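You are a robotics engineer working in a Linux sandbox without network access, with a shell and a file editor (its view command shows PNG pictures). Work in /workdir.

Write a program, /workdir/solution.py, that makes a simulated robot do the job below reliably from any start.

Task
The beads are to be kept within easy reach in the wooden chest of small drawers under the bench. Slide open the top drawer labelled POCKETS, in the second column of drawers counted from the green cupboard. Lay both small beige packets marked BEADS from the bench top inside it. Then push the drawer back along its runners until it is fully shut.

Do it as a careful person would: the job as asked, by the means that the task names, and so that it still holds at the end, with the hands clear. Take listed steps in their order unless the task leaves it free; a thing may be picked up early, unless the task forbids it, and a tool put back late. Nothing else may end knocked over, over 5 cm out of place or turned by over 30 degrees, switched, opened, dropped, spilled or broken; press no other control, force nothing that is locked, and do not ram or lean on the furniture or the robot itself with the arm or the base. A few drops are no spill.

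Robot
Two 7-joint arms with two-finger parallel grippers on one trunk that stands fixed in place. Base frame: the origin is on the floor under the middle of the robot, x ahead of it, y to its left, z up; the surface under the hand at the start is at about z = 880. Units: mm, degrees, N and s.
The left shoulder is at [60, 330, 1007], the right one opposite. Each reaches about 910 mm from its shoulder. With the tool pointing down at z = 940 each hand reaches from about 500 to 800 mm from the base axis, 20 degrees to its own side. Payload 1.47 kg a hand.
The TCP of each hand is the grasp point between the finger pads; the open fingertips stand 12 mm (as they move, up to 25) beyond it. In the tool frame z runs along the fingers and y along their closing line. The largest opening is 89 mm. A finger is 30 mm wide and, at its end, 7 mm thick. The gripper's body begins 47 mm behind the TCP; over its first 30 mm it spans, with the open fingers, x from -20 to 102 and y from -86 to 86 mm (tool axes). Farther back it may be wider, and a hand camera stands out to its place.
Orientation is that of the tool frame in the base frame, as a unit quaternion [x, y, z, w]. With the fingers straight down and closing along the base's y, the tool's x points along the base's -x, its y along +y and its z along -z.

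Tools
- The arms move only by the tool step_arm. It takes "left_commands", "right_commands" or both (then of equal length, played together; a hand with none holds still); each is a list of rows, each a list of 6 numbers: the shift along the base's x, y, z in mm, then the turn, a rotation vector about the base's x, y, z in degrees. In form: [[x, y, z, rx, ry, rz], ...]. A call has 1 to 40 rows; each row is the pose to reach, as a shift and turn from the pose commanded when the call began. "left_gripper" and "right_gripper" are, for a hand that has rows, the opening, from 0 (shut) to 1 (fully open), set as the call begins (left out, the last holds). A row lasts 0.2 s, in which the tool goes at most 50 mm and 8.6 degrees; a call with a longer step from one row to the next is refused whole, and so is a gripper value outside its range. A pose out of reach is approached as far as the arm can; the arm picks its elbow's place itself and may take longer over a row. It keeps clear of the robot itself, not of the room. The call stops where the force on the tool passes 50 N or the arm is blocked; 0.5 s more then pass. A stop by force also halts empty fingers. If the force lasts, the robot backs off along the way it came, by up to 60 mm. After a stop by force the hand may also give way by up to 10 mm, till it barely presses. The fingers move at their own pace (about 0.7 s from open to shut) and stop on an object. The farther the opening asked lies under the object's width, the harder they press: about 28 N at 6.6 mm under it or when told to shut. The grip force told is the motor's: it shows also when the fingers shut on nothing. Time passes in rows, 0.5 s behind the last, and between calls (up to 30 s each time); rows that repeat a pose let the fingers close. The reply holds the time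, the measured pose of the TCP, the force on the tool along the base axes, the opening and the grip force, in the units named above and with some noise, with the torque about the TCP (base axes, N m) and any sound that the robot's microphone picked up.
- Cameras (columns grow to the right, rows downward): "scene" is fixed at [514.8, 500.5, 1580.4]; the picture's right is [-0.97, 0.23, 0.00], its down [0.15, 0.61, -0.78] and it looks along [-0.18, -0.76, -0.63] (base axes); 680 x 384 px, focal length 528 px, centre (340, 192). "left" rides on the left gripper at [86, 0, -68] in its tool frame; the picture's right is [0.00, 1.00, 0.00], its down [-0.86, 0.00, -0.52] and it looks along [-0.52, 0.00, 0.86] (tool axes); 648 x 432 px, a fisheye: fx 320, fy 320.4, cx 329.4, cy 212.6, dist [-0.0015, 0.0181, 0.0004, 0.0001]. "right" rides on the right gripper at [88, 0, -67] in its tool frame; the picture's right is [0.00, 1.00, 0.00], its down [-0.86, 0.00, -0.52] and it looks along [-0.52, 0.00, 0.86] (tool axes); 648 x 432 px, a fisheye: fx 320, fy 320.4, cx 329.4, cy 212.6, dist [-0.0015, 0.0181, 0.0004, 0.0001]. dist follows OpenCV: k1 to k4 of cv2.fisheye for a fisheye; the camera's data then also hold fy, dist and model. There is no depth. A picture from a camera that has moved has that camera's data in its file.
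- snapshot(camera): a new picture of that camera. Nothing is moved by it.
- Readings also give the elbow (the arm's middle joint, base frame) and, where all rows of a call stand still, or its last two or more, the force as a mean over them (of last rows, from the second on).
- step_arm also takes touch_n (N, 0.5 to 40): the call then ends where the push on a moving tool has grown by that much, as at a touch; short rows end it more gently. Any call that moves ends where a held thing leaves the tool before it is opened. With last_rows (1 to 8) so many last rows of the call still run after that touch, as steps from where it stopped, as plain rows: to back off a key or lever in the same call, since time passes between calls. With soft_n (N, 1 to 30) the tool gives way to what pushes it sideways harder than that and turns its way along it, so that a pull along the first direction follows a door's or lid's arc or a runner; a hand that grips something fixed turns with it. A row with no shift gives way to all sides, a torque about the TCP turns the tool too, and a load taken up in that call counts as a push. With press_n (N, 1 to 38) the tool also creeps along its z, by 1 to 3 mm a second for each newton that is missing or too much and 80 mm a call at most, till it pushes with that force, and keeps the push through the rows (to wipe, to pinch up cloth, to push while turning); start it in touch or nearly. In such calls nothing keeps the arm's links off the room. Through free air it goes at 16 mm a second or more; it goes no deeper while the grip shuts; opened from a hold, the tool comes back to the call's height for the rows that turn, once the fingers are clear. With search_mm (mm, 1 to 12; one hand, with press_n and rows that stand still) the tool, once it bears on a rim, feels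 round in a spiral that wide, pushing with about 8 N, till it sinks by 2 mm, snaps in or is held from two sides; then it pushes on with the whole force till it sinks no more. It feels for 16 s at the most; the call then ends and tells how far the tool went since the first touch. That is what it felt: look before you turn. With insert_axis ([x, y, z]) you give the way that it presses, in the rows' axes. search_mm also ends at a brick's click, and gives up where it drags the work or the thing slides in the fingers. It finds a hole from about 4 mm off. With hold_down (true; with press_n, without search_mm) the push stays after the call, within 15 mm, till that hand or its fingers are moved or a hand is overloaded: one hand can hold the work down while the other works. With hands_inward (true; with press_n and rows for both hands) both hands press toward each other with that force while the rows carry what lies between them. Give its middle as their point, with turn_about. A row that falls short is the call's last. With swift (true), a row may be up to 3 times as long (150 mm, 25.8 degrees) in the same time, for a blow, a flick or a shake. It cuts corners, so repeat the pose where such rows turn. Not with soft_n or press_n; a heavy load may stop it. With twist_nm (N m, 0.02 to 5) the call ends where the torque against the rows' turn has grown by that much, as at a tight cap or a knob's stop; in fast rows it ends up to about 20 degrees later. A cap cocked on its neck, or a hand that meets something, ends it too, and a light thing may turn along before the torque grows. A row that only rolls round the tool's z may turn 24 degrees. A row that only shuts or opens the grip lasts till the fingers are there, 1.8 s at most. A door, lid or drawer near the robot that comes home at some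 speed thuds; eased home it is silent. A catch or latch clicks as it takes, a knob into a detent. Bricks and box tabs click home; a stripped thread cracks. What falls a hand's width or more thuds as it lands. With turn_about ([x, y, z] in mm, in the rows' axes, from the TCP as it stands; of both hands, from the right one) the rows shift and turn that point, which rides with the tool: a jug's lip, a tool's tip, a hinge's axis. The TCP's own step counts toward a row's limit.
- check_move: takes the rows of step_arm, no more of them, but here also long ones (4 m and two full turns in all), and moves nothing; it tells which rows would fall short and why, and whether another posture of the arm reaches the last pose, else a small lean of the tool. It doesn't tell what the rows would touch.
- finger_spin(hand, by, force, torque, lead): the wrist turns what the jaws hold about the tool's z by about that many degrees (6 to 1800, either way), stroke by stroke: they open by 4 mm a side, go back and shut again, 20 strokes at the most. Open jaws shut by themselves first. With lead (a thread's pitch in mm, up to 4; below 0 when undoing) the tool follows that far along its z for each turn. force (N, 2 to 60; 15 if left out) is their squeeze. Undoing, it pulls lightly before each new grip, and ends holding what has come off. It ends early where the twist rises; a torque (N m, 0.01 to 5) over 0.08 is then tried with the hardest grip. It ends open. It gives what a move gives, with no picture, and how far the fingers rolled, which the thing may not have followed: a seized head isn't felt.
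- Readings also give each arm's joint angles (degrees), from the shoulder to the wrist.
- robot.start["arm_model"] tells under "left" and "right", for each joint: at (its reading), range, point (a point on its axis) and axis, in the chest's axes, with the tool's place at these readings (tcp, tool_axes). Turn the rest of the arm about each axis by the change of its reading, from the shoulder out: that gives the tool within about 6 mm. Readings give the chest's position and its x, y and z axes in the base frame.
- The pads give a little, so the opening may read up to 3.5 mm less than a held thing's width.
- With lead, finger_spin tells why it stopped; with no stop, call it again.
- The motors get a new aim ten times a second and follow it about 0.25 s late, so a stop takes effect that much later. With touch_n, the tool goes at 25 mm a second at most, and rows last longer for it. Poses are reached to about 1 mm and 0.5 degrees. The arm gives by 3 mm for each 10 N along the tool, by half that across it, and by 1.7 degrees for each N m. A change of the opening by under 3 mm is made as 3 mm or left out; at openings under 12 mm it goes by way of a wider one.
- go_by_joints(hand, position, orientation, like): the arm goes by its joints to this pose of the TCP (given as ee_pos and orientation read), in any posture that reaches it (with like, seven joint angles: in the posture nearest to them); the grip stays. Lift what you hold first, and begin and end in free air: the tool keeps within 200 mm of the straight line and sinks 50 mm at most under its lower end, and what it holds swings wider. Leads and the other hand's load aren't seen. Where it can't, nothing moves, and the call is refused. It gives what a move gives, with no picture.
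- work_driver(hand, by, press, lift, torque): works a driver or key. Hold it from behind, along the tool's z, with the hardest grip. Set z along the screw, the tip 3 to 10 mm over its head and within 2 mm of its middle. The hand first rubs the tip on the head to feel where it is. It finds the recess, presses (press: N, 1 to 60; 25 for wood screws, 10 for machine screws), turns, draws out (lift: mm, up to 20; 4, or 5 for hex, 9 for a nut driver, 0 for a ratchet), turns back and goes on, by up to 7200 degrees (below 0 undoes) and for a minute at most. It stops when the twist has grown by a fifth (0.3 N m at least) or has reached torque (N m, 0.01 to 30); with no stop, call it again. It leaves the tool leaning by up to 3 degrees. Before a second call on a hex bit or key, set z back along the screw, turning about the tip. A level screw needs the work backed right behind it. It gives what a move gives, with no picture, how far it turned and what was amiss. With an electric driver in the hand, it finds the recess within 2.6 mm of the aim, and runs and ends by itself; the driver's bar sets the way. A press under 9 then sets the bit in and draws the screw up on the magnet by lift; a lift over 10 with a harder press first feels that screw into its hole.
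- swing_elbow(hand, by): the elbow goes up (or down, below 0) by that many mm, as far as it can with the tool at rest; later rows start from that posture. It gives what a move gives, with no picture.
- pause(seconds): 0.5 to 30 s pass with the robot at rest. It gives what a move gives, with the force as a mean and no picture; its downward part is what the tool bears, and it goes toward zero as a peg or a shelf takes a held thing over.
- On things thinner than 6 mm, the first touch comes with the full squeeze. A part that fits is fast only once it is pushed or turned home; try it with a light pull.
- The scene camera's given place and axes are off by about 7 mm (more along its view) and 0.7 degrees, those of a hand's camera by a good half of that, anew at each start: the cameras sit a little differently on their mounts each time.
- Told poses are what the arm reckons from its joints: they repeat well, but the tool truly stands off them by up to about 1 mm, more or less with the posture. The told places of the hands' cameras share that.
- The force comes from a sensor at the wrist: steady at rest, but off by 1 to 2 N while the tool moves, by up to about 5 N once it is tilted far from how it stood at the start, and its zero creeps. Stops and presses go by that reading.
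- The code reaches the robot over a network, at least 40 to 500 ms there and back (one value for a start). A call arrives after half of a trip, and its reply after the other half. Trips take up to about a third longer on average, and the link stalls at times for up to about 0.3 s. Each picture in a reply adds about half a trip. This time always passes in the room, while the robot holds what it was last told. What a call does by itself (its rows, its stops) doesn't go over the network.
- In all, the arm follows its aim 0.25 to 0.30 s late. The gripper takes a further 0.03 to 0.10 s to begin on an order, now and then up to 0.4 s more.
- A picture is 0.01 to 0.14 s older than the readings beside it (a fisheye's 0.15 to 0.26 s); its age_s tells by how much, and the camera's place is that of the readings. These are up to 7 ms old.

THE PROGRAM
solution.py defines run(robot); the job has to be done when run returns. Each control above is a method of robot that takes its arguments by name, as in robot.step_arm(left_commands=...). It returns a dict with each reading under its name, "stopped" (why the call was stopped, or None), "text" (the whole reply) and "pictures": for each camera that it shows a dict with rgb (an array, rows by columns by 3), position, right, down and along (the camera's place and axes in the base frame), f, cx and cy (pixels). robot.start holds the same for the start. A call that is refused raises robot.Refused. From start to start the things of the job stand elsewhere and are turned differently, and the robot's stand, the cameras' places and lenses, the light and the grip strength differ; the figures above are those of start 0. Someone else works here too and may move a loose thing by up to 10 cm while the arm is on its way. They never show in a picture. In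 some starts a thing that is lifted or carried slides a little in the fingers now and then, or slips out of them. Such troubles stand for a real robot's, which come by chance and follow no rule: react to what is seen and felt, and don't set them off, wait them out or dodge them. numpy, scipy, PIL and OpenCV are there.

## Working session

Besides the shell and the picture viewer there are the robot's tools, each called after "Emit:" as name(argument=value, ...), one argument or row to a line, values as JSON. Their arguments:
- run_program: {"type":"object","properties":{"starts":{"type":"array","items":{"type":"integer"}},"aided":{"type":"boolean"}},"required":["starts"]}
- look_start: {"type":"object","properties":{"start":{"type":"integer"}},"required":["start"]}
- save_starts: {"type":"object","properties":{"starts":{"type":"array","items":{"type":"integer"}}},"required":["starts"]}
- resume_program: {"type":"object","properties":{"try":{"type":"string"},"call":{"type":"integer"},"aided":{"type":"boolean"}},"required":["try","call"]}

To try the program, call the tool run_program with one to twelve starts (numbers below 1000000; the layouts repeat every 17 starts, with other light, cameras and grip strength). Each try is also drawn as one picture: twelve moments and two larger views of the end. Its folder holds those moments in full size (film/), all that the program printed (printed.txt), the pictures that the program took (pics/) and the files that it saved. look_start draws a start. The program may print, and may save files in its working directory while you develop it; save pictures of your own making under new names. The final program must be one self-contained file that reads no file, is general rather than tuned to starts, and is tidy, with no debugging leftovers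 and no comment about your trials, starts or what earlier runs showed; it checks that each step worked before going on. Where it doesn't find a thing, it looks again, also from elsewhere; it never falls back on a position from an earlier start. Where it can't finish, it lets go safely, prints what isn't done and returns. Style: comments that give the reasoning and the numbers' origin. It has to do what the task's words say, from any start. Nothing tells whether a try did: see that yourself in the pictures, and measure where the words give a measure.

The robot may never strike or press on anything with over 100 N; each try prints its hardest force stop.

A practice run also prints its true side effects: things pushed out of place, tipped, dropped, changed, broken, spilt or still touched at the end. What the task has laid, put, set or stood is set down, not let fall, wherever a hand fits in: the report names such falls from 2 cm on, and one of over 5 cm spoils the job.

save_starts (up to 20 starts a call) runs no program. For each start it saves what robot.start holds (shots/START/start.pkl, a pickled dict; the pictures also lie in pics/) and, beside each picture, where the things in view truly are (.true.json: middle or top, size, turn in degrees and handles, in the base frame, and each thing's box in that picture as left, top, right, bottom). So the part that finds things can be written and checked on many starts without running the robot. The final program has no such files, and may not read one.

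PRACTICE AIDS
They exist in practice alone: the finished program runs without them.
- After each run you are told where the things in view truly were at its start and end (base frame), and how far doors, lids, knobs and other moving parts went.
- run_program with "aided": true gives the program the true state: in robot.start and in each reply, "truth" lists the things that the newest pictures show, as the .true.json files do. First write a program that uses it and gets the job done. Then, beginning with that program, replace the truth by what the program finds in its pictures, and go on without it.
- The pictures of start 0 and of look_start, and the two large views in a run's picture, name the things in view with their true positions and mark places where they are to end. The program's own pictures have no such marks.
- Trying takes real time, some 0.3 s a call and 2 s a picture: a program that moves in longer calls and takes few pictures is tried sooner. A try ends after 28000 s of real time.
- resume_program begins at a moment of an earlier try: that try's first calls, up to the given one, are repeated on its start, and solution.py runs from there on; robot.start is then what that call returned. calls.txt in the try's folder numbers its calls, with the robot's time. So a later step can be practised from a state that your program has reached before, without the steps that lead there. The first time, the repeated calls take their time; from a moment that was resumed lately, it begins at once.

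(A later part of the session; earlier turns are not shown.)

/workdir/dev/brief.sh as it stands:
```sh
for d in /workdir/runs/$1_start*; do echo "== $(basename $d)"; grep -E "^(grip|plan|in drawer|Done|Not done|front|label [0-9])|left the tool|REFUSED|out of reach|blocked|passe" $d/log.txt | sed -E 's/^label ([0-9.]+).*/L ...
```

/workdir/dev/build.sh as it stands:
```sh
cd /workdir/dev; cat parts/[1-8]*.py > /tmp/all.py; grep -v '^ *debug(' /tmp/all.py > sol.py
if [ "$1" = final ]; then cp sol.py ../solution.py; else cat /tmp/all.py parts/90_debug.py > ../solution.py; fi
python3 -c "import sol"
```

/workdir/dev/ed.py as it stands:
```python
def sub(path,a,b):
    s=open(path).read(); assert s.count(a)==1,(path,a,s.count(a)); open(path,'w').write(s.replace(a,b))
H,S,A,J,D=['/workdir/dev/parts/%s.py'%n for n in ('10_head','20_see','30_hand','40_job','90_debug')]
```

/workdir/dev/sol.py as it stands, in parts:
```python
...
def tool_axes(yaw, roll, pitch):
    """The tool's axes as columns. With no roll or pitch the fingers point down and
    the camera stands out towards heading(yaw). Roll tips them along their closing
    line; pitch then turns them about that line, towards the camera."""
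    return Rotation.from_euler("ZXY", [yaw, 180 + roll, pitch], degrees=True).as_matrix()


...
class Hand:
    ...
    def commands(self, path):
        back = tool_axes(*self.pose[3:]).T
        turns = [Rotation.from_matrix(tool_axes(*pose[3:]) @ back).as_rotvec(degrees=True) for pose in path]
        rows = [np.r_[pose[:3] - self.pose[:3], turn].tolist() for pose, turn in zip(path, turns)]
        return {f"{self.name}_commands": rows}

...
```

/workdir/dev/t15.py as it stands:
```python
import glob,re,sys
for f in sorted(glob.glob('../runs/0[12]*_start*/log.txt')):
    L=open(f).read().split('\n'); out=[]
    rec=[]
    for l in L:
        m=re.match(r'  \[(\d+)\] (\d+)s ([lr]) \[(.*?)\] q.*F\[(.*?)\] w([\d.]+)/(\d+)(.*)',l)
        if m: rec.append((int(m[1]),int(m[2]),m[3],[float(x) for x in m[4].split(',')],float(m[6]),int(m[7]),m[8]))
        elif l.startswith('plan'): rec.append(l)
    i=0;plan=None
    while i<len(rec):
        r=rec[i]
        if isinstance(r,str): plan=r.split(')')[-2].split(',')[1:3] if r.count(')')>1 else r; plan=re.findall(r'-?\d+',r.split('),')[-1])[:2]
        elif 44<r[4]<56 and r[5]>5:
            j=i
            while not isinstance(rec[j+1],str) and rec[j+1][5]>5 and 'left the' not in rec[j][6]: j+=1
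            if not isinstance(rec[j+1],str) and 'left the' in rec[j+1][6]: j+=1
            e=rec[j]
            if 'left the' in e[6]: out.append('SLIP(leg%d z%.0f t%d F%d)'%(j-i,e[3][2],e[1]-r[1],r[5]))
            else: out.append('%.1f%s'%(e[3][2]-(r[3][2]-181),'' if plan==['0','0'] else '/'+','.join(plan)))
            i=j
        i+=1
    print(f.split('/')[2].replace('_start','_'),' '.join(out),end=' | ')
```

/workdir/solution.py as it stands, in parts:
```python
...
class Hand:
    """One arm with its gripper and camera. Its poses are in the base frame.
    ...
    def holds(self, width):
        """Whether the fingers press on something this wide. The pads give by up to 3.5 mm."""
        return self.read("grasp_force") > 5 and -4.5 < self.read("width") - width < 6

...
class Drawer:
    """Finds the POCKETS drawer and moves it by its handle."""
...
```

Emit:
run_program(
  starts=[111,112,113,114,115,116,117,118,107,46],
)

```text
start 111: the program ran to its end; ended at 219 s after 104 calls; force stops 0; side effects: none; picture: runs/026_start111/film.png
truly, at the start (base frame, mm): pockets drawer middle [755.0, 219.0, 732.0], slid to 0.0 (shut 0.0, open 328.0); sealed beads packet middle [569.0, -20.0, 889.0], turned 168.0 degrees; sealed beads packet middle [661.0, 188.0, 889.0], turned 16.0 degrees; transfer film middle [640.0, 590.0, 880.0], turned -90.0 degrees; transfer film middle [640.0, 690.0, 880.0], turned -90.0 degrees; stiff felt sleeve middle [640.0, -230.0, 882.0], turned -90.0 degrees; heat press power key middle [750.0, 70.0, 967.0], slid to -0.0 (shut 0.0, open 3.0)
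truly, at the end (base frame, mm): pockets drawer middle [755.0, 219.0, 732.0], slid to 0.0 (shut 0.0, open 328.0); sealed beads packet middle [708.0, 172.0, 708.0], turned -90.0 degrees; sealed beads packet middle [708.0, 269.0, 708.0], turned 90.0 degrees; transfer film middle [640.0, 690.0, 880.0], turned -90.0 degrees; transfer film middle [640.0, 590.0, 880.0], turned -90.0 degrees; dusty loafer middle [640.0, -780.0, 922.0], turned 180.0 degrees
truly, parts that move: pockets drawer slides from 0 (shut) to 328 (open) mm: 0 at the start, 0 to 270 on the way, 0 at the end; heat press power key slides from 0 (shut) to 3 (open) mm: -0 at the start, -0 to -0 on the way, -0 at the end; heat press heat dial turns from 0 (shut) to 120 (open) degrees: 60 at the start, 60 to 60 on the way, 60 at the end; wax drawer slides from 0 (shut) to 328 (open) mm: 0 at the start, 0 to 0 on the way, 0 at the end; collars drawer slides from 0 (shut) to 328 (open) mm: 0 at the start, 0 to 0 on the way, 0 at the end; hooks drawer slides from 0 (shut) to 328 (open) mm: 0 at the start, 0 to 0 on the way, 0 at the end; polish drawer slides from 0 (shut) to 328 (open) mm: 0 at the start, 0 to 0 on the way, 0 at the end; chalk drawer slides from 0 (shut) to 328 (open) mm: 0 at the start, 0 to 0 on the way, 0 at the end

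start 112: the program ran to its end; ended at 237 s after 100 calls; force stops 0; side effects: none; picture: runs/026_start112/film.png
truly, at the start (base frame, mm): pockets drawer middle [755.0, 119.0, 732.0], slid to 0.0 (shut 0.0, open 328.0); sealed beads packet middle [577.0, -17.0, 889.0], turned -65.0 degrees; sealed beads packet middle [701.0, -179.0, 889.0], turned -173.0 degrees; heat press power key middle [750.0, -30.0, 967.0], slid to -0.0 (shut 0.0, open 3.0); stiff felt sleeve middle [640.0, -330.0, 882.0], turned -90.0 degrees
truly, at the end (base frame, mm): pockets drawer middle [755.0, 119.0, 732.0], slid to 0.0 (shut 0.0, open 328.0); sealed beads packet middle [709.0, 72.0, 708.0], turned 90.0 degrees; sealed beads packet middle [708.0, 171.0, 708.0], turned -90.0 degrees; transfer film middle [640.0, 590.0, 880.0], turned -90.0 degrees
truly, parts that move: pockets drawer slides from 0 (shut) to 328 (open) mm: 0 at the start, 0 to 269.5 on the way, 0 at the end; heat press power key slides from 0 (shut) to 3 (open) mm: -0 at the start, -0 to -0 on the way, -0 at the end; heat press heat dial turns from 0 (shut) to 120 (open) degrees: 60 at the start, 60 to 60 on the way, 60 at the end; collars drawer slides from 0 (shut) to 328 (open) mm: 0 at the start, 0 to 0 on the way, 0 at the end; wax drawer slides from 0 (shut) to 328 (open) mm: 0 at the start, 0 to 0 on the way, 0 at the end; hooks drawer slides from 0 (shut) to 328 (open) mm: 0 at the start, 0 to 0 on the way, 0 at the end; chalk drawer slides from 0 (shut) to 328 (open) mm: 0 at the start, 0 to 0 on the way, 0 at the end; polish drawer slides from 0 (shut) to 328 (open) mm: 0 at the start, 0 to 0 on the way, 0 at the end

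start 113: the program ran to its end; ended at 219 s after 110 calls; force stops 0; side effects: none; picture: runs/026_start113/film.png
truly, at the start (base frame, mm): pockets drawer middle [618.0, -450.0, 732.0], slid to 0.0 (shut 0.0, open 328.0); sealed beads packet middle [360.0, -445.0, 889.0], turned 74.0 degrees; sealed beads packet middle [287.0, -520.0, 889.0], turned 129.0 degrees; heat press power key middle [509.0, -552.0, 967.0], slid to -0.0 (shut 0.0, open 3.0); heat press heat dial middle [580.0, -622.0, 975.0], turned to 60.0 degrees (shut 0.0, open 120.0); stiff felt sleeve middle [219.0, -686.0, 882.0], turned -135.0 degrees; heat press platen middle [756.0, -502.0, 1139.0], turned to 0.0 degrees (shut 42.0, open 0.0); wax drawer middle [434.0, -634.0, 732.0], slid to 0.0 (shut 0.0, open 328.0); transfer film middle [799.0, -106.0, 880.0], turned -135.0 degrees; heat press middle [742.0, -573.0, 960.0], turned -135.0 degrees
truly, at the end (base frame, mm): pockets drawer middle [618.0, -450.0, 732.0], slid to -0.0 (shut 0.0, open 328.0); stiff felt sleeve middle [219.0, -686.0, 882.0], turned -135.0 degrees; heat press power key middle [509.0, -552.0, 967.0], slid to -0.0 (shut 0.0, open 3.0); stiff felt sleeve middle [64.0, -841.0, 882.0], turned -135.0 degrees; heat press heat dial middle [580.0, -622.0, 975.0], turned to 60.0 degrees (shut 0.0, open 120.0); wax drawer middle [434.0, -634.0, 732.0], slid to 0.0 (shut 0.0, open 328.0)
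truly, parts that move: pockets drawer slides from 0 (shut) to 328 (open) mm: 0 at the start, 0 to 268.4 on the way, -0 at the end; heat press power key slides from 0 (shut) to 3 (open) mm: -0 at the start, -0 to -0 on the way, -0 at the end; heat press heat dial turns from 0 (shut) to 120 (open) degrees: 60 at the start, 60 to 60 on the way, 60 at the end; heat press platen turns from 42 (shut) to 0 (open) degrees: 0 at the start, 0 to 0 on the way, 0 at the end; wax drawer slides from 0 (shut) to 328 (open) mm: 0 at the start, 0 to 0 on the way, 0 at the end; collars drawer slides from 0 (shut) to 328 (open) mm: 0 at the start, 0 to 0 on the way, 0 at the end; hooks drawer slides from 0 (shut) to 328 (open) mm: 0 at the start, 0 to 0 on the way, 0 at the end; chalk drawer slides from 0 (shut) to 328 (open) mm: 0 at the start, 0 to 0 on the way, 0 at the end

start 114: the program ran to its end; ended at 209 s after 116 calls; force stops 0; side effects: none; picture: runs/026_start114/film.png
truly, at the start (base frame, mm): pockets drawer middle [618.0, -450.0, 732.0], slid to 0.0 (shut 0.0, open 328.0); sealed beads packet middle [513.0, -298.0, 889.0], turned 49.0 degrees; sealed beads packet middle [352.0, -501.0, 889.0], turned 36.0 degrees; heat press power key middle [509.0, -552.0, 967.0], slid to -0.0 (shut 0.0, open 3.0); heat press heat dial middle [580.0, -622.0, 975.0], turned to 60.0 degrees (shut 0.0, open 120.0); stiff felt sleeve middle [219.0, -686.0, 882.0], turned -135.0 degrees; heat press platen middle [756.0, -502.0, 1139.0], turned to 0.0 degrees (shut 42.0, open 0.0); wax drawer middle [434.0, -634.0, 732.0], slid to 0.0 (shut 0.0, open 328.0); heat press middle [742.0, -573.0, 960.0], turned -135.0 degrees
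truly, at the end (base frame, mm): pockets drawer middle [618.0, -450.0, 732.0], slid to -0.0 (shut 0.0, open 328.0); stiff felt sleeve middle [219.0, -686.0, 882.0], turned -135.0 degrees; heat press power key middle [509.0, -552.0, 967.0], slid to -0.0 (shut 0.0, open 3.0); stiff felt sleeve middle [64.0, -841.0, 882.0], turned -135.0 degrees; heat press heat dial middle [580.0, -622.0, 975.0], turned to 60.0 degrees (shut 0.0, open 120.0); wax drawer middle [434.0, -634.0, 732.0], slid to 0.0 (shut 0.0, open 328.0)
truly, parts that move: pockets drawer slides from 0 (shut) to 328 (open) mm: 0 at the start, 0 to 270.4 on the way, -0 at the end; heat press power key slides from 0 (shut) to 3 (open) mm: -0 at the start, -0 to -0 on the way, -0 at the end; heat press heat dial turns from 0 (shut) to 120 (open) degrees: 60 at the start, 60 to 60 on the way, 60 at the end; heat press platen turns from 42 (shut) to 0 (open) degrees: 0 at the start, 0 to 0 on the way, 0 at the end; wax drawer slides from 0 (shut) to 328 (open) mm: 0 at the start, 0 to 0 on the way, 0 at the end; collars drawer slides from 0 (shut) to 328 (open) mm: 0 at the start, 0 to 0 on the way, 0 at the end; hooks drawer slides from 0 (shut) to 328 (open) mm: 0 at the start, 0 to 0 on the way, 0 at the end; chalk drawer slides from 0 (shut) to 328 (open) mm: 0 at the start, 0 to 0 on the way, 0 at the end

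start 115: the program ran to its end; ended at 218 s after 124 calls; force stops 0; side effects: none; picture: runs/026_start115/film.png
truly, at the start (base frame, mm): pockets drawer middle [866.0, -132.0, 732.0], slid to 0.0 (shut 0.0, open 328.0); sealed beads packet middle [726.0, -1.0, 889.0], turned -159.0 degrees; sealed beads packet middle [631.0, -173.0, 889.0], turned -66.0 degrees; stiff felt sleeve middle [311.0, -523.0, 882.0], turned -135.0 degrees; stiff felt sleeve middle [467.0, -368.0, 882.0], turned -135.0 degrees; shoe buffer power key middle [275.0, -897.0, 908.0], slid to -0.0 (shut 0.0, open 3.0); dusty loafer middle [78.0, -757.0, 922.0], turned 135.0 degrees
truly, at the end (base frame, mm): pockets drawer middle [866.0, -132.0, 732.0], slid to 0.0 (shut 0.0, open 328.0); stiff felt sleeve middle [311.0, -523.0, 882.0], turned -135.0 degrees; dusty loafer middle [78.0, -757.0, 922.0], turned 135.0 degrees; shoe buffer power key middle [275.0, -897.0, 908.0], slid to -0.0 (shut 0.0, open 3.0); stiff felt sleeve middle [467.0, -368.0, 882.0], turned -135.0 degrees
truly, parts that move: pockets drawer slides from 0 (shut) to 328 (open) mm: 0 at the start, 0 to 270.4 on the way, 0 at the end; shoe buffer power key slides from 0 (shut) to 3 (open) mm: -0 at the start, -0 to -0 on the way, -0 at the end; shoe buffer brush turns from 0 (shut) to 360 (open) degrees: 0 at the start, 0 to 0 on the way, 0 at the end; heat press power key slides from 0 (shut) to 3 (open) mm: -0 at the start, -0 to -0 on the way, -0 at the end; collars drawer slides from 0 (shut) to 328 (open) mm: 0 at the start, 0 to 0 on the way, 0 at the end; wax drawer slides from 0 (shut) to 328 (open) mm: 0 at the start, 0 to 0 on the way, 0 at the end; hooks drawer slides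 from 0 (shut) to 328 (open) mm: 0 at the start, 0 to 0 on the way, 0 at the end; polish drawer slides from 0 (shut) to 328 (open) mm: 0 at the start, 0 to 0 on the way, 0 at the end

start 116: the program ran to its end; ended at 212 s after 100 calls; force stops 0; side effects: none; picture: runs/026_start116/film.png
truly, at the start (base frame, mm): pockets drawer middle [755.0, 169.0, 732.0], slid to 0.0 (shut 0.0, open 328.0); sealed beads packet middle [746.0, -173.0, 889.0], turned 86.0 degrees; sealed beads packet middle [624.0, -59.0, 889.0], turned -153.0 degrees; stiff felt sleeve middle [640.0, -280.0, 882.0], turned -90.0 degrees; heat press power key middle [750.0, 20.0, 967.0], slid to -0.0 (shut 0.0, open 3.0)
truly, at the end (base frame, mm): pockets drawer middle [755.0, 169.0, 732.0], slid to -0.0 (shut 0.0, open 328.0); sealed beads packet middle [710.0, 119.0, 708.0], turned 90.0 degrees; sealed beads packet middle [708.0, 219.0, 708.0], turned -90.0 degrees; transfer film middle [640.0, 640.0, 880.0], turned -90.0 degrees; transfer film middle [640.0, 540.0, 880.0], turned -90.0 degrees
truly, parts that move: pockets drawer slides from 0 (shut) to 328 (open) mm: 0 at the start, 0 to 271.8 on the way, -0 at the end; heat press power key slides from 0 (shut) to 3 (open) mm: -0 at the start, -0 to -0 on the way, -0 at the end; heat press heat dial turns from 0 (shut) to 120 (open) degrees: 60 at the start, 60 to 60 on the way, 60 at the end; collars drawer slides from 0 (shut) to 328 (open) mm: 0 at the start, 0 to 0 on the way, 0 at the end; wax drawer slides from 0 (shut) to 328 (open) mm: 0 at the start, 0 to 0 on the way, 0 at the end; hooks drawer slides from 0 (shut) to 328 (open) mm: 0 at the start, 0 to 0 on the way, 0 at the end; chalk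 drawer slides from 0 (shut) to 328 (open) mm: 0 at the start, 0 to 0 on the way, 0 at the end; polish drawer slides from 0 (shut) to 328 (open) mm: 0 at the start, 0 to 0 on the way, 0 at the end

start 117: the program ran to its end; ended at 218 s after 101 calls; force stops 0; side effects: none; picture: runs/026_start117/film.png
truly, at the start (base frame, mm): pockets drawer middle [705.0, 119.0, 732.0], slid to 0.0 (shut 0.0, open 328.0); sealed beads packet middle [572.0, -16.0, 889.0], turned -150.0 degrees; sealed beads packet middle [682.0, -184.0, 889.0], turned -108.0 degrees; stiff felt sleeve middle [590.0, -330.0, 882.0], turned -90.0 degrees; heat press power key middle [700.0, -30.0, 967.0], slid to -0.0 (shut 0.0, open 3.0)
truly, at the end (base frame, mm): pockets drawer middle [705.0, 119.0, 732.0], slid to 0.0 (shut 0.0, open 328.0); sealed beads packet middle [657.0, 69.0, 708.0], turned 90.0 degrees; sealed beads packet middle [658.0, 170.0, 708.0], turned -90.0 degrees; transfer film middle [590.0, 590.0, 880.0], turned -90.0 degrees; stiff felt sleeve middle [590.0, -550.0, 882.0], turned -90.0 degrees; transfer film middle [590.0, 490.0, 880.0], turned -90.0 degrees; dusty loafer middle [590.0, -880.0, 922.0], turned 180.0 degrees
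truly, parts that move: pockets drawer slides from 0 (shut) to 328 (open) mm: 0 at the start, 0 to 268.2 on the way, 0 at the end; heat press power key slides from 0 (shut) to 3 (open) mm: -0 at the start, -0 to -0 on the way, -0 at the end; heat press heat dial turns from 0 (shut) to 120 (open) degrees: 60 at the start, 60 to 60 on the way, 60 at the end; collars drawer slides from 0 (shut) to 328 (open) mm: 0 at the start, 0 to 0 on the way, 0 at the end; wax drawer slides from 0 (shut) to 328 (open) mm: 0 at the start, 0 to 0 on the way, 0 at the end; hooks drawer slides from 0 (shut) to 328 (open) mm: 0 at the start, 0 to 0 on the way, 0 at the end; chalk drawer slides from 0 (shut) to 328 (open) mm: 0 at the start, 0 to 0 on the way, 0 at the end; polish drawer slides from 0 (shut) to 328 (open) mm: 0 at the start, 0 to 0 on the way, 0 at the end

start 118: the program ran to its end; ended at 213 s after 108 calls; force stops 0; side effects: none; picture: runs/026_start118/film.png
truly, at the start (base frame, mm): pockets drawer middle [755.0, 169.0, 732.0], slid to 0.0 (shut 0.0, open 328.0); sealed beads packet middle [604.0, 163.0, 889.0], turned -101.0 degrees; sealed beads packet middle [594.0, -111.0, 889.0], turned 69.0 degrees; heat press power key middle [750.0, 20.0, 967.0], slid to -0.0 (shut 0.0, open 3.0); stiff felt sleeve middle [640.0, -280.0, 882.0], turned -90.0 degrees
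truly, at the end (base frame, mm): pockets drawer middle [755.0, 169.0, 732.0], slid to 0.0 (shut 0.0, open 328.0); sealed beads packet middle [709.0, 219.0, 708.0], turned -90.0 degrees; sealed beads packet middle [709.0, 120.0, 708.0], turned 90.0 degrees; snap fastener middle [620.0, 770.0, 883.0], turned 180.0 degrees; transfer film middle [640.0, 640.0, 880.0], turned -90.0 degrees; transfer film middle [640.0, 540.0, 880.0], turned -90.0 degrees
truly, parts that move: pockets drawer slides from 0 (shut) to 328 (open) mm: 0 at the start, 0 to 270.8 on the way, 0 at the end; heat press power key slides from 0 (shut) to 3 (open) mm: -0 at the start, -0 to -0 on the way, -0 at the end; heat press heat dial turns from 0 (shut) to 120 (open) degrees: 60 at the start, 60 to 60 on the way, 60 at the end; collars drawer slides from 0 (shut) to 328 (open) mm: 0 at the start, 0 to 0 on the way, 0 at the end; wax drawer slides from 0 (shut) to 328 (open) mm: 0 at the start, 0 to 0 on the way, 0 at the end; hooks drawer slides from 0 (shut) to 328 (open) mm: 0 at the start, 0 to 0 on the way, 0 at the end; chalk drawer slides from 0 (shut) to 328 (open) mm: 0 at the start, 0 to 0 on the way, 0 at the end; polish drawer slides from 0 (shut) to 328 (open) mm: 0 at the start, 0 to 0 on the way, 0 at the end

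start 107: the program ran to its end; ended at 212 s after 100 calls; force stops 0; side effects: none; picture: runs/026_start107/film.png
truly, at the start (base frame, mm): pockets drawer middle [755.0, 169.0, 732.0], slid to 0.0 (shut 0.0, open 328.0); sealed beads packet middle [644.0, 228.0, 889.0], turned 10.0 degrees; sealed beads packet middle [657.0, -106.0, 889.0], turned -164.0 degrees; stiff felt sleeve middle [640.0, -280.0, 882.0], turned -90.0 degrees; heat press power key middle [750.0, 20.0, 967.0], slid to -0.0 (shut 0.0, open 3.0); transfer film middle [640.0, 540.0, 880.0], turned -90.0 degrees
truly, at the end (base frame, mm): pockets drawer middle [755.0, 169.0, 732.0], slid to 0.0 (shut 0.0, open 328.0); sealed beads packet middle [707.0, 223.0, 708.0], turned 90.0 degrees; sealed beads packet middle [707.0, 122.0, 708.0], turned -90.0 degrees; transfer film middle [640.0, 640.0, 880.0], turned -90.0 degrees; transfer film middle [640.0, 540.0, 880.0], turned -90.0 degrees
truly, parts that move: pockets drawer slides from 0 (shut) to 328 (open) mm: 0 at the start, 0 to 268.5 on the way, 0 at the end; heat press power key slides from 0 (shut) to 3 (open) mm: -0 at the start, -0 to -0 on the way, -0 at the end; heat press heat dial turns from 0 (shut) to 120 (open) degrees: 60 at the start, 60 to 60 on the way, 60 at the end; collars drawer slides from 0 (shut) to 328 (open) mm: 0 at the start, 0 to 0 on the way, 0 at the end; hooks drawer slides from 0 (shut) to 328 (open) mm: 0 at the start, 0 to 0 on the way, 0 at the end; wax drawer slides from 0 (shut) to 328 (open) mm: 0 at the start, 0 to 0 on the way, 0 at the end; chalk drawer slides from 0 (shut) to 328 (open) mm: 0 at the start, 0 to 0 on the way, 0 at the end; polish drawer slides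 from 0 (shut) to 328 (open) mm: 0 at the start, 0 to 0 on the way, 0 at the end

start 46: the program ran to its end; ended at 210 s after 116 calls; force stops 0; side effects: none; picture: runs/026_start46/film.png
truly, at the start (base frame, mm): pockets drawer middle [618.0, -450.0, 732.0], slid to 0.0 (shut 0.0, open 328.0); sealed beads packet middle [513.0, -298.0, 889.0], turned 49.0 degrees; sealed beads packet middle [352.0, -501.0, 889.0], turned 36.0 degrees; heat press power key middle [509.0, -552.0, 967.0], slid to -0.0 (shut 0.0, open 3.0); heat press heat dial middle [580.0, -622.0, 975.0], turned to 60.0 degrees (shut 0.0, open 120.0); heat press platen middle [756.0, -502.0, 1139.0], turned to 0.0 degrees (shut 42.0, open 0.0); stiff felt sleeve middle [219.0, -686.0, 882.0], turned -135.0 degrees; heat press middle [742.0, -573.0, 960.0], turned -135.0 degrees; wax drawer middle [434.0, -634.0, 732.0], slid to 0.0 (shut 0.0, open 328.0)
truly, at the end (base frame, mm): pockets drawer middle [618.0, -450.0, 732.0], slid to 0.0 (shut 0.0, open 328.0); stiff felt sleeve middle [219.0, -686.0, 882.0], turned -135.0 degrees; heat press power key middle [509.0, -552.0, 967.0], slid to -0.0 (shut 0.0, open 3.0); stiff felt sleeve middle [64.0, -841.0, 882.0], turned -135.0 degrees; heat press heat dial middle [580.0, -622.0, 975.0], turned to 60.0 degrees (shut 0.0, open 120.0); wax drawer middle [434.0, -634.0, 732.0], slid to 0.0 (shut 0.0, open 328.0)
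truly, parts that move: pockets drawer slides from 0 (shut) to 328 (open) mm: 0 at the start, 0 to 270.5 on the way, 0 at the end; heat press power key slides from 0 (shut) to 3 (open) mm: -0 at the start, -0 to -0 on the way, -0 at the end; heat press heat dial turns from 0 (shut) to 120 (open) degrees: 60 at the start, 60 to 60 on the way, 60 at the end; heat press platen turns from 42 (shut) to 0 (open) degrees: 0 at the start, 0 to 0 on the way, 0 at the end; wax drawer slides from 0 (shut) to 328 (open) mm: 0 at the start, 0 to 0 on the way, 0 at the end; collars drawer slides from 0 (shut) to 328 (open) mm: 0 at the start, 0 to 0 on the way, 0 at the end; hooks drawer slides from 0 (shut) to 328 (open) mm: 0 at the start, 0 to 0 on the way, 0 at the end; polish drawer slides from 0 (shut) to 328 (open) mm: 0 at the start, 0 to 0 on the way, 0 at the end
```

```bash
cd /workdir/dev && sh build.sh final; python3 t15.py | tr '|' '\n' | grep "026_" | tr '\n' '|'; echo; sh brief.sh 026 420; grep -h "w4[0-9]\.[0-9]/[1-9]" ../runs/026_start113/log.txt | cut -c1-140 | head -9
```

```text
 026_107 -0.5 -0.6/0,12 | 026_111 -0.2 -0.2 | 026_112 -0.6 -0.4/0,12 | 026_113 13.9 -0.4/0,-22 | 026_114 -0.4 -0.5/0,-12 | 026_115 4.8/0,22 21.1/0,22 | 026_116 -0.5/0,-12 3.1/-8,0 | 026_117 -0.4 -0.6/0,12 | 026_118 -0.1 11.5 | 026_46 4.9/0,-12 12.9/0,12 |
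== 026_start107
grip right (1, 0) -51;L0.92;F-1.45;plan 0 0 [  90. -279.] right ((16.00), 0, 0, -50.0);D1;plan 12 0 [78. 51.] left ((8.99), 0, 12, 50.0);D2;L0.86;F-0.22;DONE;

== 026_start111
grip right (1, 15) -37;L0.9;F1.20;plan 0 0 [  12. -239.] left ((-11.99), 0, 0, -50.0);D1;plan 0 0 [102. -37.] left ((16.00), 0, 0, 50.0);plan 10 0 [100. -32.] left ((-164.00), 0, 0, 50.0);D2;L0.78;F-0.11;DONE;

== 026_start112
grip right (1, 0) -50;L0.9;F-5.26;plan 0 0 [  16. -139.] left ((-64.99), 0, 0, -50.0);D1;plan 12 0 [ 139. -301.] right ((7.00), 0, 12, 50.0);D2;L0.83;F-0.18;DONE;

== 026_start113
grip left (-1, 0) -44;L0.87;F-0.67;plan 13 0 [   7. -180.] right ((-61.00), 0, 0, 50.0);plan 13 0 [   9. -285.] right ((-6.0), 0, 0, 50.0);D1;plan 40 0 [  78. -155.] right ((112.00), 0, -22, -50.0);D2;L0.84;F0.13;DONE;

== 026_start114
grip left (-1, 0) -44;L0.88;F4.21;plan 13 0 [  44. -227.] right ((-100.00), 0, 0, 50.0);plan 13 0 [  17. -279.] right ((79.0), 0, 0, 50.0);D1;plan 12 0 [16. 32.] right ((93.0), 0, -12, -50.0);D2;L0.84;F0.07;DONE;

== 026_start115
grip left (1, 0) -46;L0.88;F1.79;plan 63 0 [ 6. -8.] left ((66.00), 0, 22, 50.0);D1;plan 840 0 [  60. -197.] left ((-21.00), 0, 22, 50.0);D1;L0.83;F0.00;DONE;

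== 026_start116
grip right (1, 0) -51;L0.87;F-0.15;plan 12 0 [  57. -228.] left ((-153.0), 0, -12, 50.0);D1;plan 58 0 [ 189. -344.] right ((87.0), -8, 0, -50.0);D2;L0.84;F0.68;DONE;

== 026_start117
grip right (1, 0) -51;L0.86;F-2.24;plan 0 0 [  60. -138.] left ((-149.99), 0, 0, -50.0);D1;plan 12 0 [ 169. -307.] right ((72.0), 0, 12, 50.0);D2;L0.82;F-0.03;DONE;

== 026_start118
grip right (1, 0) -51;L0.9;F-1.06;plan 0 0 [  34. -283.] right ((69.0), 0, 0, -50.0);D1;plan 0 0 [42. -8.] left ((-101.00), 0, 0, 50.0);plan 0 0 [ 13. -80.] left ((-102.00), 0, 0, 50.0);D2;L0.89;F-0.14;DONE;

== 026_start46
grip left (-1, 0) -44;L0.9;F-6.75;plan 13 0 [13. 36.] right ((-86.00), 0, 0, 50.0);plan 12 0 [61. 10.] right ((-83.00), 0, -12, -50.0);D1;plan 12 0 [  46. -221.] right ((82.0), 0, 12, 50.0);D2;L0.9;F0.38;DONE;

  [50] 89s r [286.2, -519.8, 903.8] q[-33, -31, -7, 156, -4, 55, 15] F[0.2, 0.1, 0.1] w49.3/22
  [51] 90s r [285.9, -519.7, 936.0] q[-33, -34, -7, 153, -4, 61, 15] F[-0.2, 0.8, -0.9] w49.3/22
  [52] 91s r [292.3, -526.4, 936.0] q[-33, -32, -7, 151, -4, 60, 15] F[0.0, 0.3, -0.6] w49.3/22
  [53] 94s r [430.8, -360.3, 935.4] q[-40, -26, 36, 145, 13, 51, 122] F[0.1, 0.0, -0.9] w49.3/22
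  [54] 97s r [430.7, -189.3, 936.1] q[-34, -19, 51, 134, 17, 59, 142] F[-0.1, 0.0, -0.4] w49.3/23
  [55] 99s r [430.2, -189.7, 777.5] q[-36, 14, 55, 144, -23, 30, 173] F[0.0, 0.1, -1.2] w49.3/22
  [56] 101s r [430.6, -189.8, 754.9] q[-24, 16, 41, 143, -24, 26, 174] F[-0.3, 0.3, -0.5] w49.3/22
  [57] 104s r [430.8, -189.8, 736.7] q[-7, 17, 25, 144, -19, 22, 170] F[0.2, 0.4, -0.7] w49.3/22 stopped in row 14 (right hand): TOUCH
  [74] 134s r [429.3, -471.2, 908.1] q[19, -7, -29, 135, -29, 60, -60] F[0.6, 0.2, 0.1] w49.3/23
```

```bash
cd /workdir/dev && sed -n '/^packets/,$p' ../runs/026_start115/log.txt | grep -v "snap\|^  \[[0-9]*\] [0-9]*s" | cut -c1-170 | uniq -c | head -30; sh build.sh; cat >> ../solution.py <<'EOF'

_move = Hand.move
def move(s, *p, **k):
    r = _move(s, *p, **k)
    if s.holds(50.0):
        s.robot._r.pause(seconds=0.5) if False else None
        im = s.robot._r.snapshot(camera=s.name)["pictures"][s.name]["rgb"]
        cv2.imwrite("held%03d.png" % s.robot.n, im[..., ::-1])
    return r
Hand.move = move
Drawer.shut = lambda s: None
EOF
```

```text
      1 packets []
      1 packets [([60.0, -197.0], 339, (0.8)), ([6.0, -8.0], 246, (0.71))]
      1   [27] check_move right hand would fall short: row 30, 31, 32, 33, 34, 35, 36, 37, 38, 39, 40 (row 30: joint 7 at its end (1 is at the shoulder); short by 4.0 mm and 146.
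      1   [28] check_move right hand would fall short: row 15, 16, 17, 18, 19, 20, 21, 22, 23, 24, 25, 26, 27, 28, 29, 30, 31, 32, 33, 34, 35, 36, 37 (row 15: joint 7 at its end 
      1   [29] check_move right hand would fall short: row 27, 28, 29, 30, 31, 32, 33, 34, 35, 36, 37, 38 (row 27: the arm is stretched; short by 4.0 mm and 252.0 degrees; anothe
      1 plan 63 0 [ 6. -8.] left ((66.00), 0, 22, 50.0)
      1 packets [([2.0, -5.0], 246, (0.72))]
      1 packets [([2.0, -6.0], 246, (0.76))]
      1 in drawer [([-121.0, 53.0], 270, (0.8))]
      1   [57] check_move right hand would fall short: row 30, 31, 32, 33, 34, 35, 36, 37, 38, 39, 40 (row 30: joint 7 at its end (1 is at the shoulder); short by 4.0 mm and 146.
      1   [58] check_move right hand would fall short: row 15, 16, 17, 18, 19, 20, 21, 22, 23, 24, 25, 26, 27, 28, 29, 30, 31, 32, 33, 34, 35, 36, 37 (row 15: joint 7 at its end 
      1   [59] check_move right hand would fall short: row 27, 28, 29, 30, 31, 32, 33, 34, 35, 36, 37 (row 27: joint 7 at its end (1 is at the shoulder); short by 5.0 mm and 146.
      1   [60] check_move right hand would fall short: row 15, 16, 17, 18, 19, 20, 21, 22, 23, 24, 25, 26, 27, 28, 29, 30, 31, 32, 33, 34, 35, 36, 37, 38 (row 15: joint 7 at its 
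      1   [61] check_move right hand would fall short: row 30, 31, 32, 33, 34, 35, 36, 37, 38, 39, 40 (row 30: joint 7 at its end (1 is at the shoulder); short by 4.0 mm and 147.
      1   [62] check_move right hand would fall short: row 15, 16, 17, 18, 19, 20, 21, 22, 23, 24, 25, 26, 27, 28, 29, 30, 31, 32, 33, 34, 35, 36, 37, 38, 39 (row 15: joint 7 at 
      1 plan 840 0 [  60. -197.] left ((-21.00), 0, 22, 50.0)
      1 packets [([58.0, -195.0], 339, (0.91))]
      1 packets [([58.0, -195.0], 339, (0.92))]
      1 in drawer [([-121.0, 55.0], 90, (0.75))]
      3 packets []
      1 label 0.83 [-241.     0.3  775.8]
      1 label at [-241.     0.3  775.8]
      1 pulled 16.34
      1 pulled -2.08
      1 front felt 0.00
      1 Done: both packets lie in the POCKETS drawer, and it was felt to be shut.
```

Emit:
run_program(
  starts=[113,118,46],
)

```text
start 113: the program ran to its end; ended at 158 s after 96 calls; force stops 0; side effects: none; picture: runs/027_start113/film.png
truly, at the start (base frame, mm): pockets drawer middle [618.0, -450.0, 732.0], slid to 0.0 (shut 0.0, open 328.0); sealed beads packet middle [360.0, -445.0, 889.0], turned 74.0 degrees; sealed beads packet middle [287.0, -520.0, 889.0], turned 129.0 degrees; heat press power key middle [509.0, -552.0, 967.0], slid to -0.0 (shut 0.0, open 3.0); heat press heat dial middle [580.0, -622.0, 975.0], turned to 60.0 degrees (shut 0.0, open 120.0); stiff felt sleeve middle [219.0, -686.0, 882.0], turned -135.0 degrees; heat press platen middle [756.0, -502.0, 1139.0], turned to 0.0 degrees (shut 42.0, open 0.0); wax drawer middle [434.0, -634.0, 732.0], slid to 0.0 (shut 0.0, open 328.0); transfer film middle [799.0, -106.0, 880.0], turned -135.0 degrees; heat press middle [742.0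, -573.0, 960.0], turned -135.0 degrees
truly, at the end (base frame, mm): pockets drawer middle [428.0, -260.0, 732.0], slid to 269.1 (shut 0.0, open 328.0); sealed beads packet middle [430.0, -191.0, 708.0], turned 45.0 degrees; pockets drawer inside top [470.0, -302.0, 699.0], turned -135.0 degrees; sealed beads packet middle [360.0, -260.0, 708.0], turned -135.0 degrees; heat press power key middle [509.0, -552.0, 967.0], slid to -0.0 (shut 0.0, open 3.0)
truly, parts that move: pockets drawer slides from 0 (shut) to 328 (open) mm: 0 at the start, 0 to 269.1 on the way, 269.1 at the end; heat press power key slides from 0 (shut) to 3 (open) mm: -0 at the start, -0 to -0 on the way, -0 at the end; heat press heat dial turns from 0 (shut) to 120 (open) degrees: 60 at the start, 60 to 60 on the way, 60 at the end; heat press platen turns from 42 (shut) to 0 (open) degrees: 0 at the start, 0 to 0 on the way, 0 at the end; wax drawer slides from 0 (shut) to 328 (open) mm: 0 at the start, 0 to 0 on the way, 0 at the end; collars drawer slides from 0 (shut) to 328 (open) mm: 0 at the start, 0 to 0 on the way, 0 at the end; hooks drawer slides from 0 (shut) to 328 (open) mm: 0 at the start, 0 to 0 on the way, 0 at the end; polish drawer slides from 0 (shut) to 328 (open) mm: 0 at the start, 0 to 0 on the way, 0 at the end

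start 118: the program ran to its end; ended at 151 s after 93 calls; force stops 0; side effects: none; picture: runs/027_start118/film.png
truly, at the start (base frame, mm): pockets drawer middle [755.0, 169.0, 732.0], slid to 0.0 (shut 0.0, open 328.0); sealed beads packet middle [604.0, 163.0, 889.0], turned -101.0 degrees; sealed beads packet middle [594.0, -111.0, 889.0], turned 69.0 degrees; heat press power key middle [750.0, 20.0, 967.0], slid to -0.0 (shut 0.0, open 3.0); stiff felt sleeve middle [640.0, -280.0, 882.0], turned -90.0 degrees
truly, at the end (base frame, mm): pockets drawer middle [485.0, 169.0, 732.0], slid to 270.1 (shut 0.0, open 328.0); sealed beads packet middle [438.0, 219.0, 708.0], turned -90.0 degrees; pockets drawer inside top [545.0, 169.0, 699.0], turned -90.0 degrees; sealed beads packet middle [438.0, 120.0, 708.0], turned 90.0 degrees; heat press power key middle [750.0, 20.0, 967.0], slid to -0.0 (shut 0.0, open 3.0)
truly, parts that move: pockets drawer slides from 0 (shut) to 328 (open) mm: 0 at the start, 0 to 270.1 on the way, 270.1 at the end; heat press power key slides from 0 (shut) to 3 (open) mm: -0 at the start, -0 to -0 on the way, -0 at the end; heat press heat dial turns from 0 (shut) to 120 (open) degrees: 60 at the start, 60 to 60 on the way, 60 at the end; collars drawer slides from 0 (shut) to 328 (open) mm: 0 at the start, 0 to 0 on the way, 0 at the end; wax drawer slides from 0 (shut) to 328 (open) mm: 0 at the start, 0 to 0 on the way, 0 at the end; hooks drawer slides from 0 (shut) to 328 (open) mm: 0 at the start, 0 to 0 on the way, 0 at the end; chalk drawer slides from 0 (shut) to 328 (open) mm: 0 at the start, 0 to 0 on the way, 0 at the end; polish drawer slides from 0 (shut) to 328 (open) mm: 0 at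 the start, 0 to 0 on the way, 0 at the end

start 46: the program ran to its end; ended at 191 s after 132 calls; force stops 0; side effects: none; picture: runs/027_start46/film.png
truly, at the start (base frame, mm): pockets drawer middle [618.0, -450.0, 732.0], slid to 0.0 (shut 0.0, open 328.0); sealed beads packet middle [513.0, -298.0, 889.0], turned 49.0 degrees; sealed beads packet middle [352.0, -501.0, 889.0], turned 36.0 degrees; heat press power key middle [509.0, -552.0, 967.0], slid to -0.0 (shut 0.0, open 3.0); heat press heat dial middle [580.0, -622.0, 975.0], turned to 60.0 degrees (shut 0.0, open 120.0); heat press platen middle [756.0, -502.0, 1139.0], turned to 0.0 degrees (shut 42.0, open 0.0); stiff felt sleeve middle [219.0, -686.0, 882.0], turned -135.0 degrees; heat press middle [742.0, -573.0, 960.0], turned -135.0 degrees; wax drawer middle [434.0, -634.0, 732.0], slid to 0.0 (shut 0.0, open 328.0)
truly, at the end (base frame, mm): pockets drawer middle [428.0, -259.0, 732.0], slid to 269.6 (shut 0.0, open 328.0); sealed beads packet middle [358.0, -262.0, 708.0], turned 44.0 degrees; pockets drawer inside top [470.0, -301.0, 699.0], turned -135.0 degrees; sealed beads packet middle [428.0, -193.0, 708.0], turned 44.0 degrees; heat press power key middle [509.0, -552.0, 967.0], slid to -0.0 (shut 0.0, open 3.0)
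truly, parts that move: pockets drawer slides from 0 (shut) to 328 (open) mm: 0 at the start, 0 to 269.6 on the way, 269.6 at the end; heat press power key slides from 0 (shut) to 3 (open) mm: -0 at the start, -0 to -0 on the way, -0 at the end; heat press heat dial turns from 0 (shut) to 120 (open) degrees: 60 at the start, 60 to 60 on the way, 60 at the end; heat press platen turns from 42 (shut) to 0 (open) degrees: 0 at the start, 0 to 0 on the way, 0 at the end; wax drawer slides from 0 (shut) to 328 (open) mm: 0 at the start, 0 to 0 on the way, 0 at the end; collars drawer slides from 0 (shut) to 328 (open) mm: 0 at the start, 0 to 0 on the way, 0 at the end; hooks drawer slides from 0 (shut) to 328 (open) mm: 0 at the start, 0 to 0 on the way, 0 at the end; polish drawer slides from 0 (shut) to 328 (open) mm: 0 at the start, 0 to 0 on the way, 0 at the end
```

```bash
cd /workdir/dev && sh build.sh final; python3 t15.py | tr '|' '\n' | grep "027_" | tr '\n' '|'; python3 - <<'EOF'
import glob,cv2,numpy as np
rows=[]
for d in sorted(glob.glob('../runs/027_start*')):
    cur=[];last=None
    for f in sorted(glob.glob(d+'/held*.png')):
        n=int(f[-7:-4])
        if last is not None and n>last+1: rows.append(cur);cur=[]
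        im=cv2.resize(cv2.imread(f)[130:430,180:480],(160,160),interpolation=cv2.INTER_AREA);cv2.putText(im,d.split('start')[-1]+':%d'%n,(2,12),0,.45,(255,0,255),1);cur.append(im);last=n
    rows.append(cur)
W=max(map(len,rows))
cv2.imwrite('/tmp/s.png',np.vstack([np.hstack(r+[np.zeros((160,160,3),np.uint8)]*(W-len(r))) for r in rows]))
EOF
```

```text
 027_113 3.2 3.2/-8,-12 | 027_118 -0.1 7.0 | 027_46 213.4/0,12 -0.2/0,12 5.7/0,-12 |
```

View /tmp/s.png

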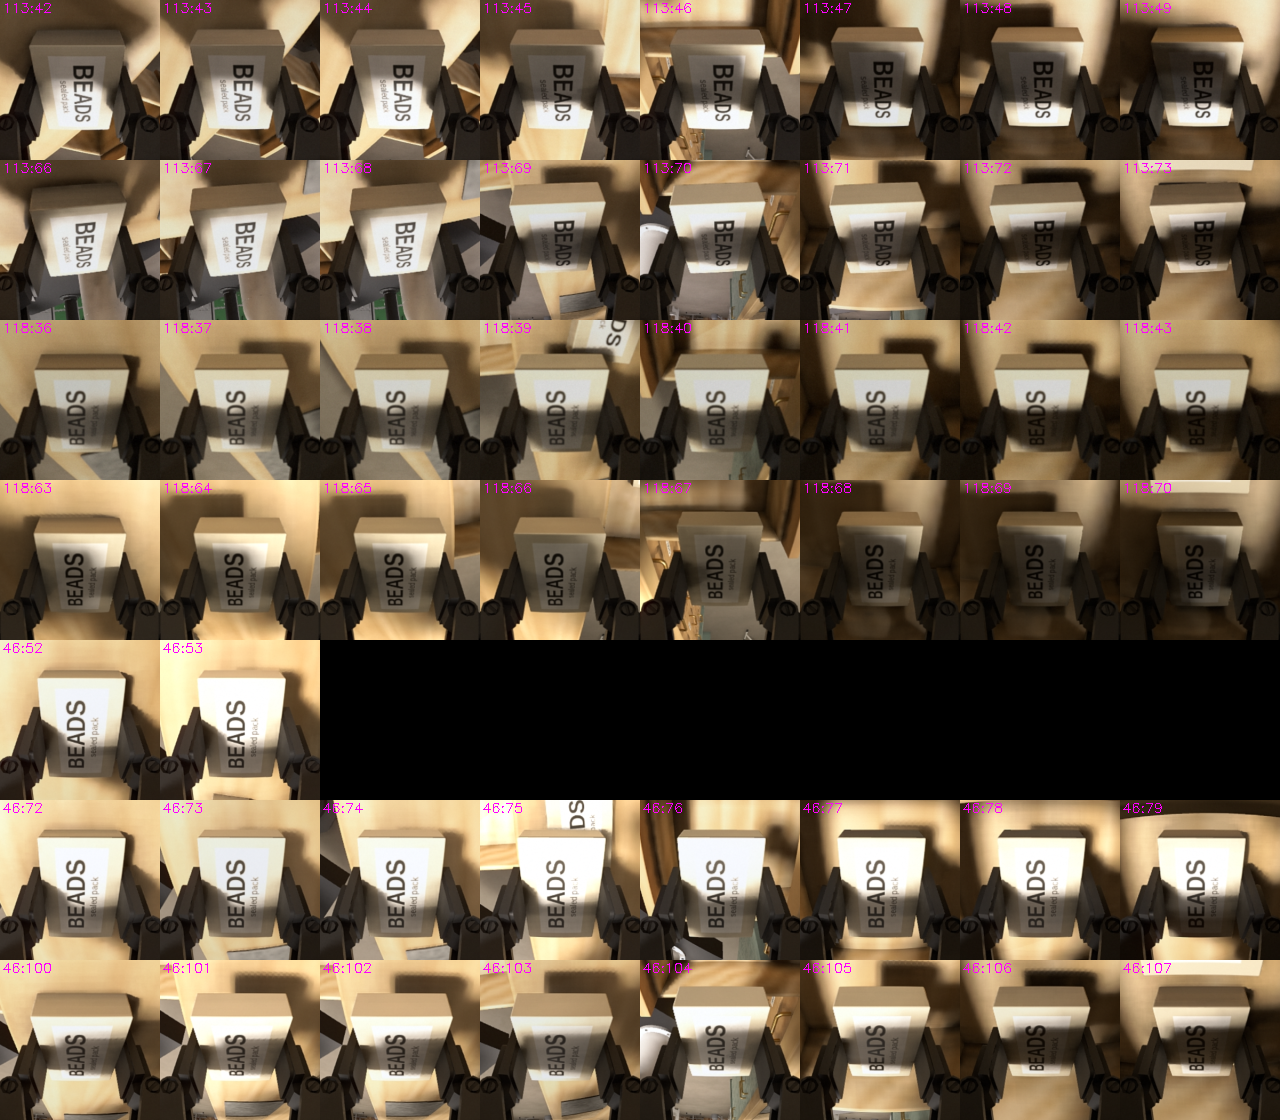

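```bash
cd /workdir/dev && python3 - <<'EOF'
from ed import *
sub(A,'''        turns = [Rotation.from_matrix(tool_axes(*pose[3:]) @ back).as_rotvec(degrees=True) for pose in path]
        rows = [np.r_[pose[:3] - self.pose[:3], turn].tolist() for pose, turn in zip(path, turns)]
        return''','''        rows, last = [], np.zeros(3)
        for pose in path:
            turn = Rotation.from_matrix(tool_axes(*pose[3:]) @ back).as_rotvec(degrees=True)
            if np.linalg.norm(turn - last) > 180:  # past half a turn, go on the same way round
                turn *= 1 - 360 / np.linalg.norm(turn)
            rows.append(np.r_[pose[:3] - self.pose[:3], turn].tolist())
            last = turn
        return''')
EOF
sh build.sh; grep -h "check_move" ../runs/0[12]*/log.txt | grep -oE "short by [0-9.]+ mm and [0-9]+" | awk '{print ($6>90)?"big turn":"other"}' | sort | uniq -c
```

```text
     42 big turn
     79 other
```

Emit:
run_program(
  starts=[115,132,149],
)

```text
start 115: the program ran to its end; ended at 181 s after 96 calls; force stops 0; side effects: none; picture: runs/028_start115/film.png
truly, at the start (base frame, mm): pockets drawer middle [866.0, -132.0, 732.0], slid to 0.0 (shut 0.0, open 328.0); sealed beads packet middle [726.0, -1.0, 889.0], turned -159.0 degrees; sealed beads packet middle [631.0, -173.0, 889.0], turned -66.0 degrees; stiff felt sleeve middle [311.0, -523.0, 882.0], turned -135.0 degrees; stiff felt sleeve middle [467.0, -368.0, 882.0], turned -135.0 degrees; shoe buffer power key middle [275.0, -897.0, 908.0], slid to -0.0 (shut 0.0, open 3.0); dusty loafer middle [78.0, -757.0, 922.0], turned 135.0 degrees
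truly, at the end (base frame, mm): pockets drawer middle [866.0, -132.0, 732.0], slid to 0.0 (shut 0.0, open 328.0); stiff felt sleeve middle [311.0, -523.0, 882.0], turned -135.0 degrees; dusty loafer middle [78.0, -757.0, 922.0], turned 135.0 degrees; shoe buffer power key middle [275.0, -897.0, 908.0], slid to -0.0 (shut 0.0, open 3.0); stiff felt sleeve middle [467.0, -368.0, 882.0], turned -135.0 degrees
truly, parts that move: pockets drawer slides from 0 (shut) to 328 (open) mm: 0 at the start, 0 to 269.7 on the way, 0 at the end; shoe buffer power key slides from 0 (shut) to 3 (open) mm: -0 at the start, -0 to -0 on the way, -0 at the end; shoe buffer brush turns from 0 (shut) to 360 (open) degrees: 0 at the start, 0 to 0 on the way, 0 at the end; heat press power key slides from 0 (shut) to 3 (open) mm: -0 at the start, -0 to -0 on the way, -0 at the end; collars drawer slides from 0 (shut) to 328 (open) mm: 0 at the start, 0 to 0 on the way, 0 at the end; wax drawer slides from 0 (shut) to 328 (open) mm: 0 at the start, 0 to 0 on the way, 0 at the end; hooks drawer slides from 0 (shut) to 328 (open) mm: 0 at the start, 0 to 0 on the way, 0 at the end; polish drawer slides from 0 (shut) to 328 (open) mm: 0 at the start, 0 to 0 on the way, 0 at the end

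start 132: the program ran to its end; ended at 199 s after 108 calls; force stops 0; side effects: none; picture: runs/028_start132/film.png
truly, at the start (base frame, mm): pockets drawer middle [866.0, -132.0, 732.0], slid to 0.0 (shut 0.0, open 328.0); sealed beads packet middle [726.0, -1.0, 889.0], turned -159.0 degrees; sealed beads packet middle [631.0, -173.0, 889.0], turned -66.0 degrees; stiff felt sleeve middle [467.0, -368.0, 882.0], turned -135.0 degrees; heat press power key middle [757.0, -233.0, 967.0], slid to -0.0 (shut 0.0, open 3.0); stiff felt sleeve middle [311.0, -523.0, 882.0], turned -135.0 degrees
truly, at the end (base frame, mm): pockets drawer middle [866.0, -132.0, 732.0], slid to 0.0 (shut 0.0, open 328.0); stiff felt sleeve middle [311.0, -523.0, 882.0], turned -135.0 degrees; dusty loafer middle [78.0, -757.0, 922.0], turned 135.0 degrees; shoe buffer power key middle [275.0, -897.0, 908.0], slid to -0.0 (shut 0.0, open 3.0); stiff felt sleeve middle [467.0, -368.0, 882.0], turned -135.0 degrees
truly, parts that move: pockets drawer slides from 0 (shut) to 328 (open) mm: 0 at the start, 0 to 271 on the way, 0 at the end; heat press power key slides from 0 (shut) to 3 (open) mm: -0 at the start, -0 to -0 on the way, -0 at the end; collars drawer slides from 0 (shut) to 328 (open) mm: 0 at the start, 0 to 0 on the way, 0 at the end; wax drawer slides from 0 (shut) to 328 (open) mm: 0 at the start, 0 to 0 on the way, 0 at the end; hooks drawer slides from 0 (shut) to 328 (open) mm: 0 at the start, 0 to 0 on the way, 0 at the end; chalk drawer slides from 0 (shut) to 328 (open) mm: 0 at the start, 0 to 0 on the way, 0 at the end; polish drawer slides from 0 (shut) to 328 (open) mm: 0 at the start, 0 to 0 on the way, 0 at the end; cuffs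 drawer slides from 0 (shut) to 328 (open) mm: 0 at the start, 0 to 0 on the way, 0 at the end

start 149: the program ran to its end; ended at 223 s after 108 calls; force stops 0; side effects: none; picture: runs/028_start149/film.png
truly, at the start (base frame, mm): pockets drawer middle [866.0, -132.0, 732.0], slid to 0.0 (shut 0.0, open 328.0); sealed beads packet middle [726.0, -1.0, 889.0], turned -159.0 degrees; sealed beads packet middle [631.0, -173.0, 889.0], turned -66.0 degrees; stiff felt sleeve middle [311.0, -523.0, 882.0], turned -135.0 degrees; stiff felt sleeve middle [467.0, -368.0, 882.0], turned -135.0 degrees; shoe buffer power key middle [275.0, -897.0, 908.0], slid to -0.0 (shut 0.0, open 3.0); dusty loafer middle [78.0, -757.0, 922.0], turned 135.0 degrees
truly, at the end (base frame, mm): pockets drawer middle [866.0, -132.0, 732.0], slid to 0.0 (shut 0.0, open 328.0); stiff felt sleeve middle [311.0, -523.0, 882.0], turned -135.0 degrees; dusty loafer middle [78.0, -757.0, 922.0], turned 135.0 degrees; shoe buffer power key middle [275.0, -897.0, 908.0], slid to -0.0 (shut 0.0, open 3.0); shoe buffer brush middle [262.0, -1039.0, 1050.0], turned to 0.0 degrees (shut 0.0, open 360.0); stiff felt sleeve middle [467.0, -368.0, 882.0], turned -135.0 degrees
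truly, parts that move: pockets drawer slides from 0 (shut) to 328 (open) mm: 0 at the start, 0 to 268.4 on the way, 0 at the end; shoe buffer power key slides from 0 (shut) to 3 (open) mm: -0 at the start, -0 to -0 on the way, -0 at the end; shoe buffer brush turns from 0 (shut) to 360 (open) degrees: 0 at the start, 0 to 0 on the way, 0 at the end; heat press power key slides from 0 (shut) to 3 (open) mm: -0 at the start, -0 to -0 on the way, -0 at the end; collars drawer slides from 0 (shut) to 328 (open) mm: 0 at the start, 0 to 0 on the way, 0 at the end; wax drawer slides from 0 (shut) to 328 (open) mm: 0 at the start, 0 to 0 on the way, 0 at the end; hooks drawer slides from 0 (shut) to 328 (open) mm: 0 at the start, 0 to 0 on the way, 0 at the end; polish drawer slides from 0 (shut) to 328 (open) mm: 0 at the start, 0 to 0 on the way, 0 at the end
```

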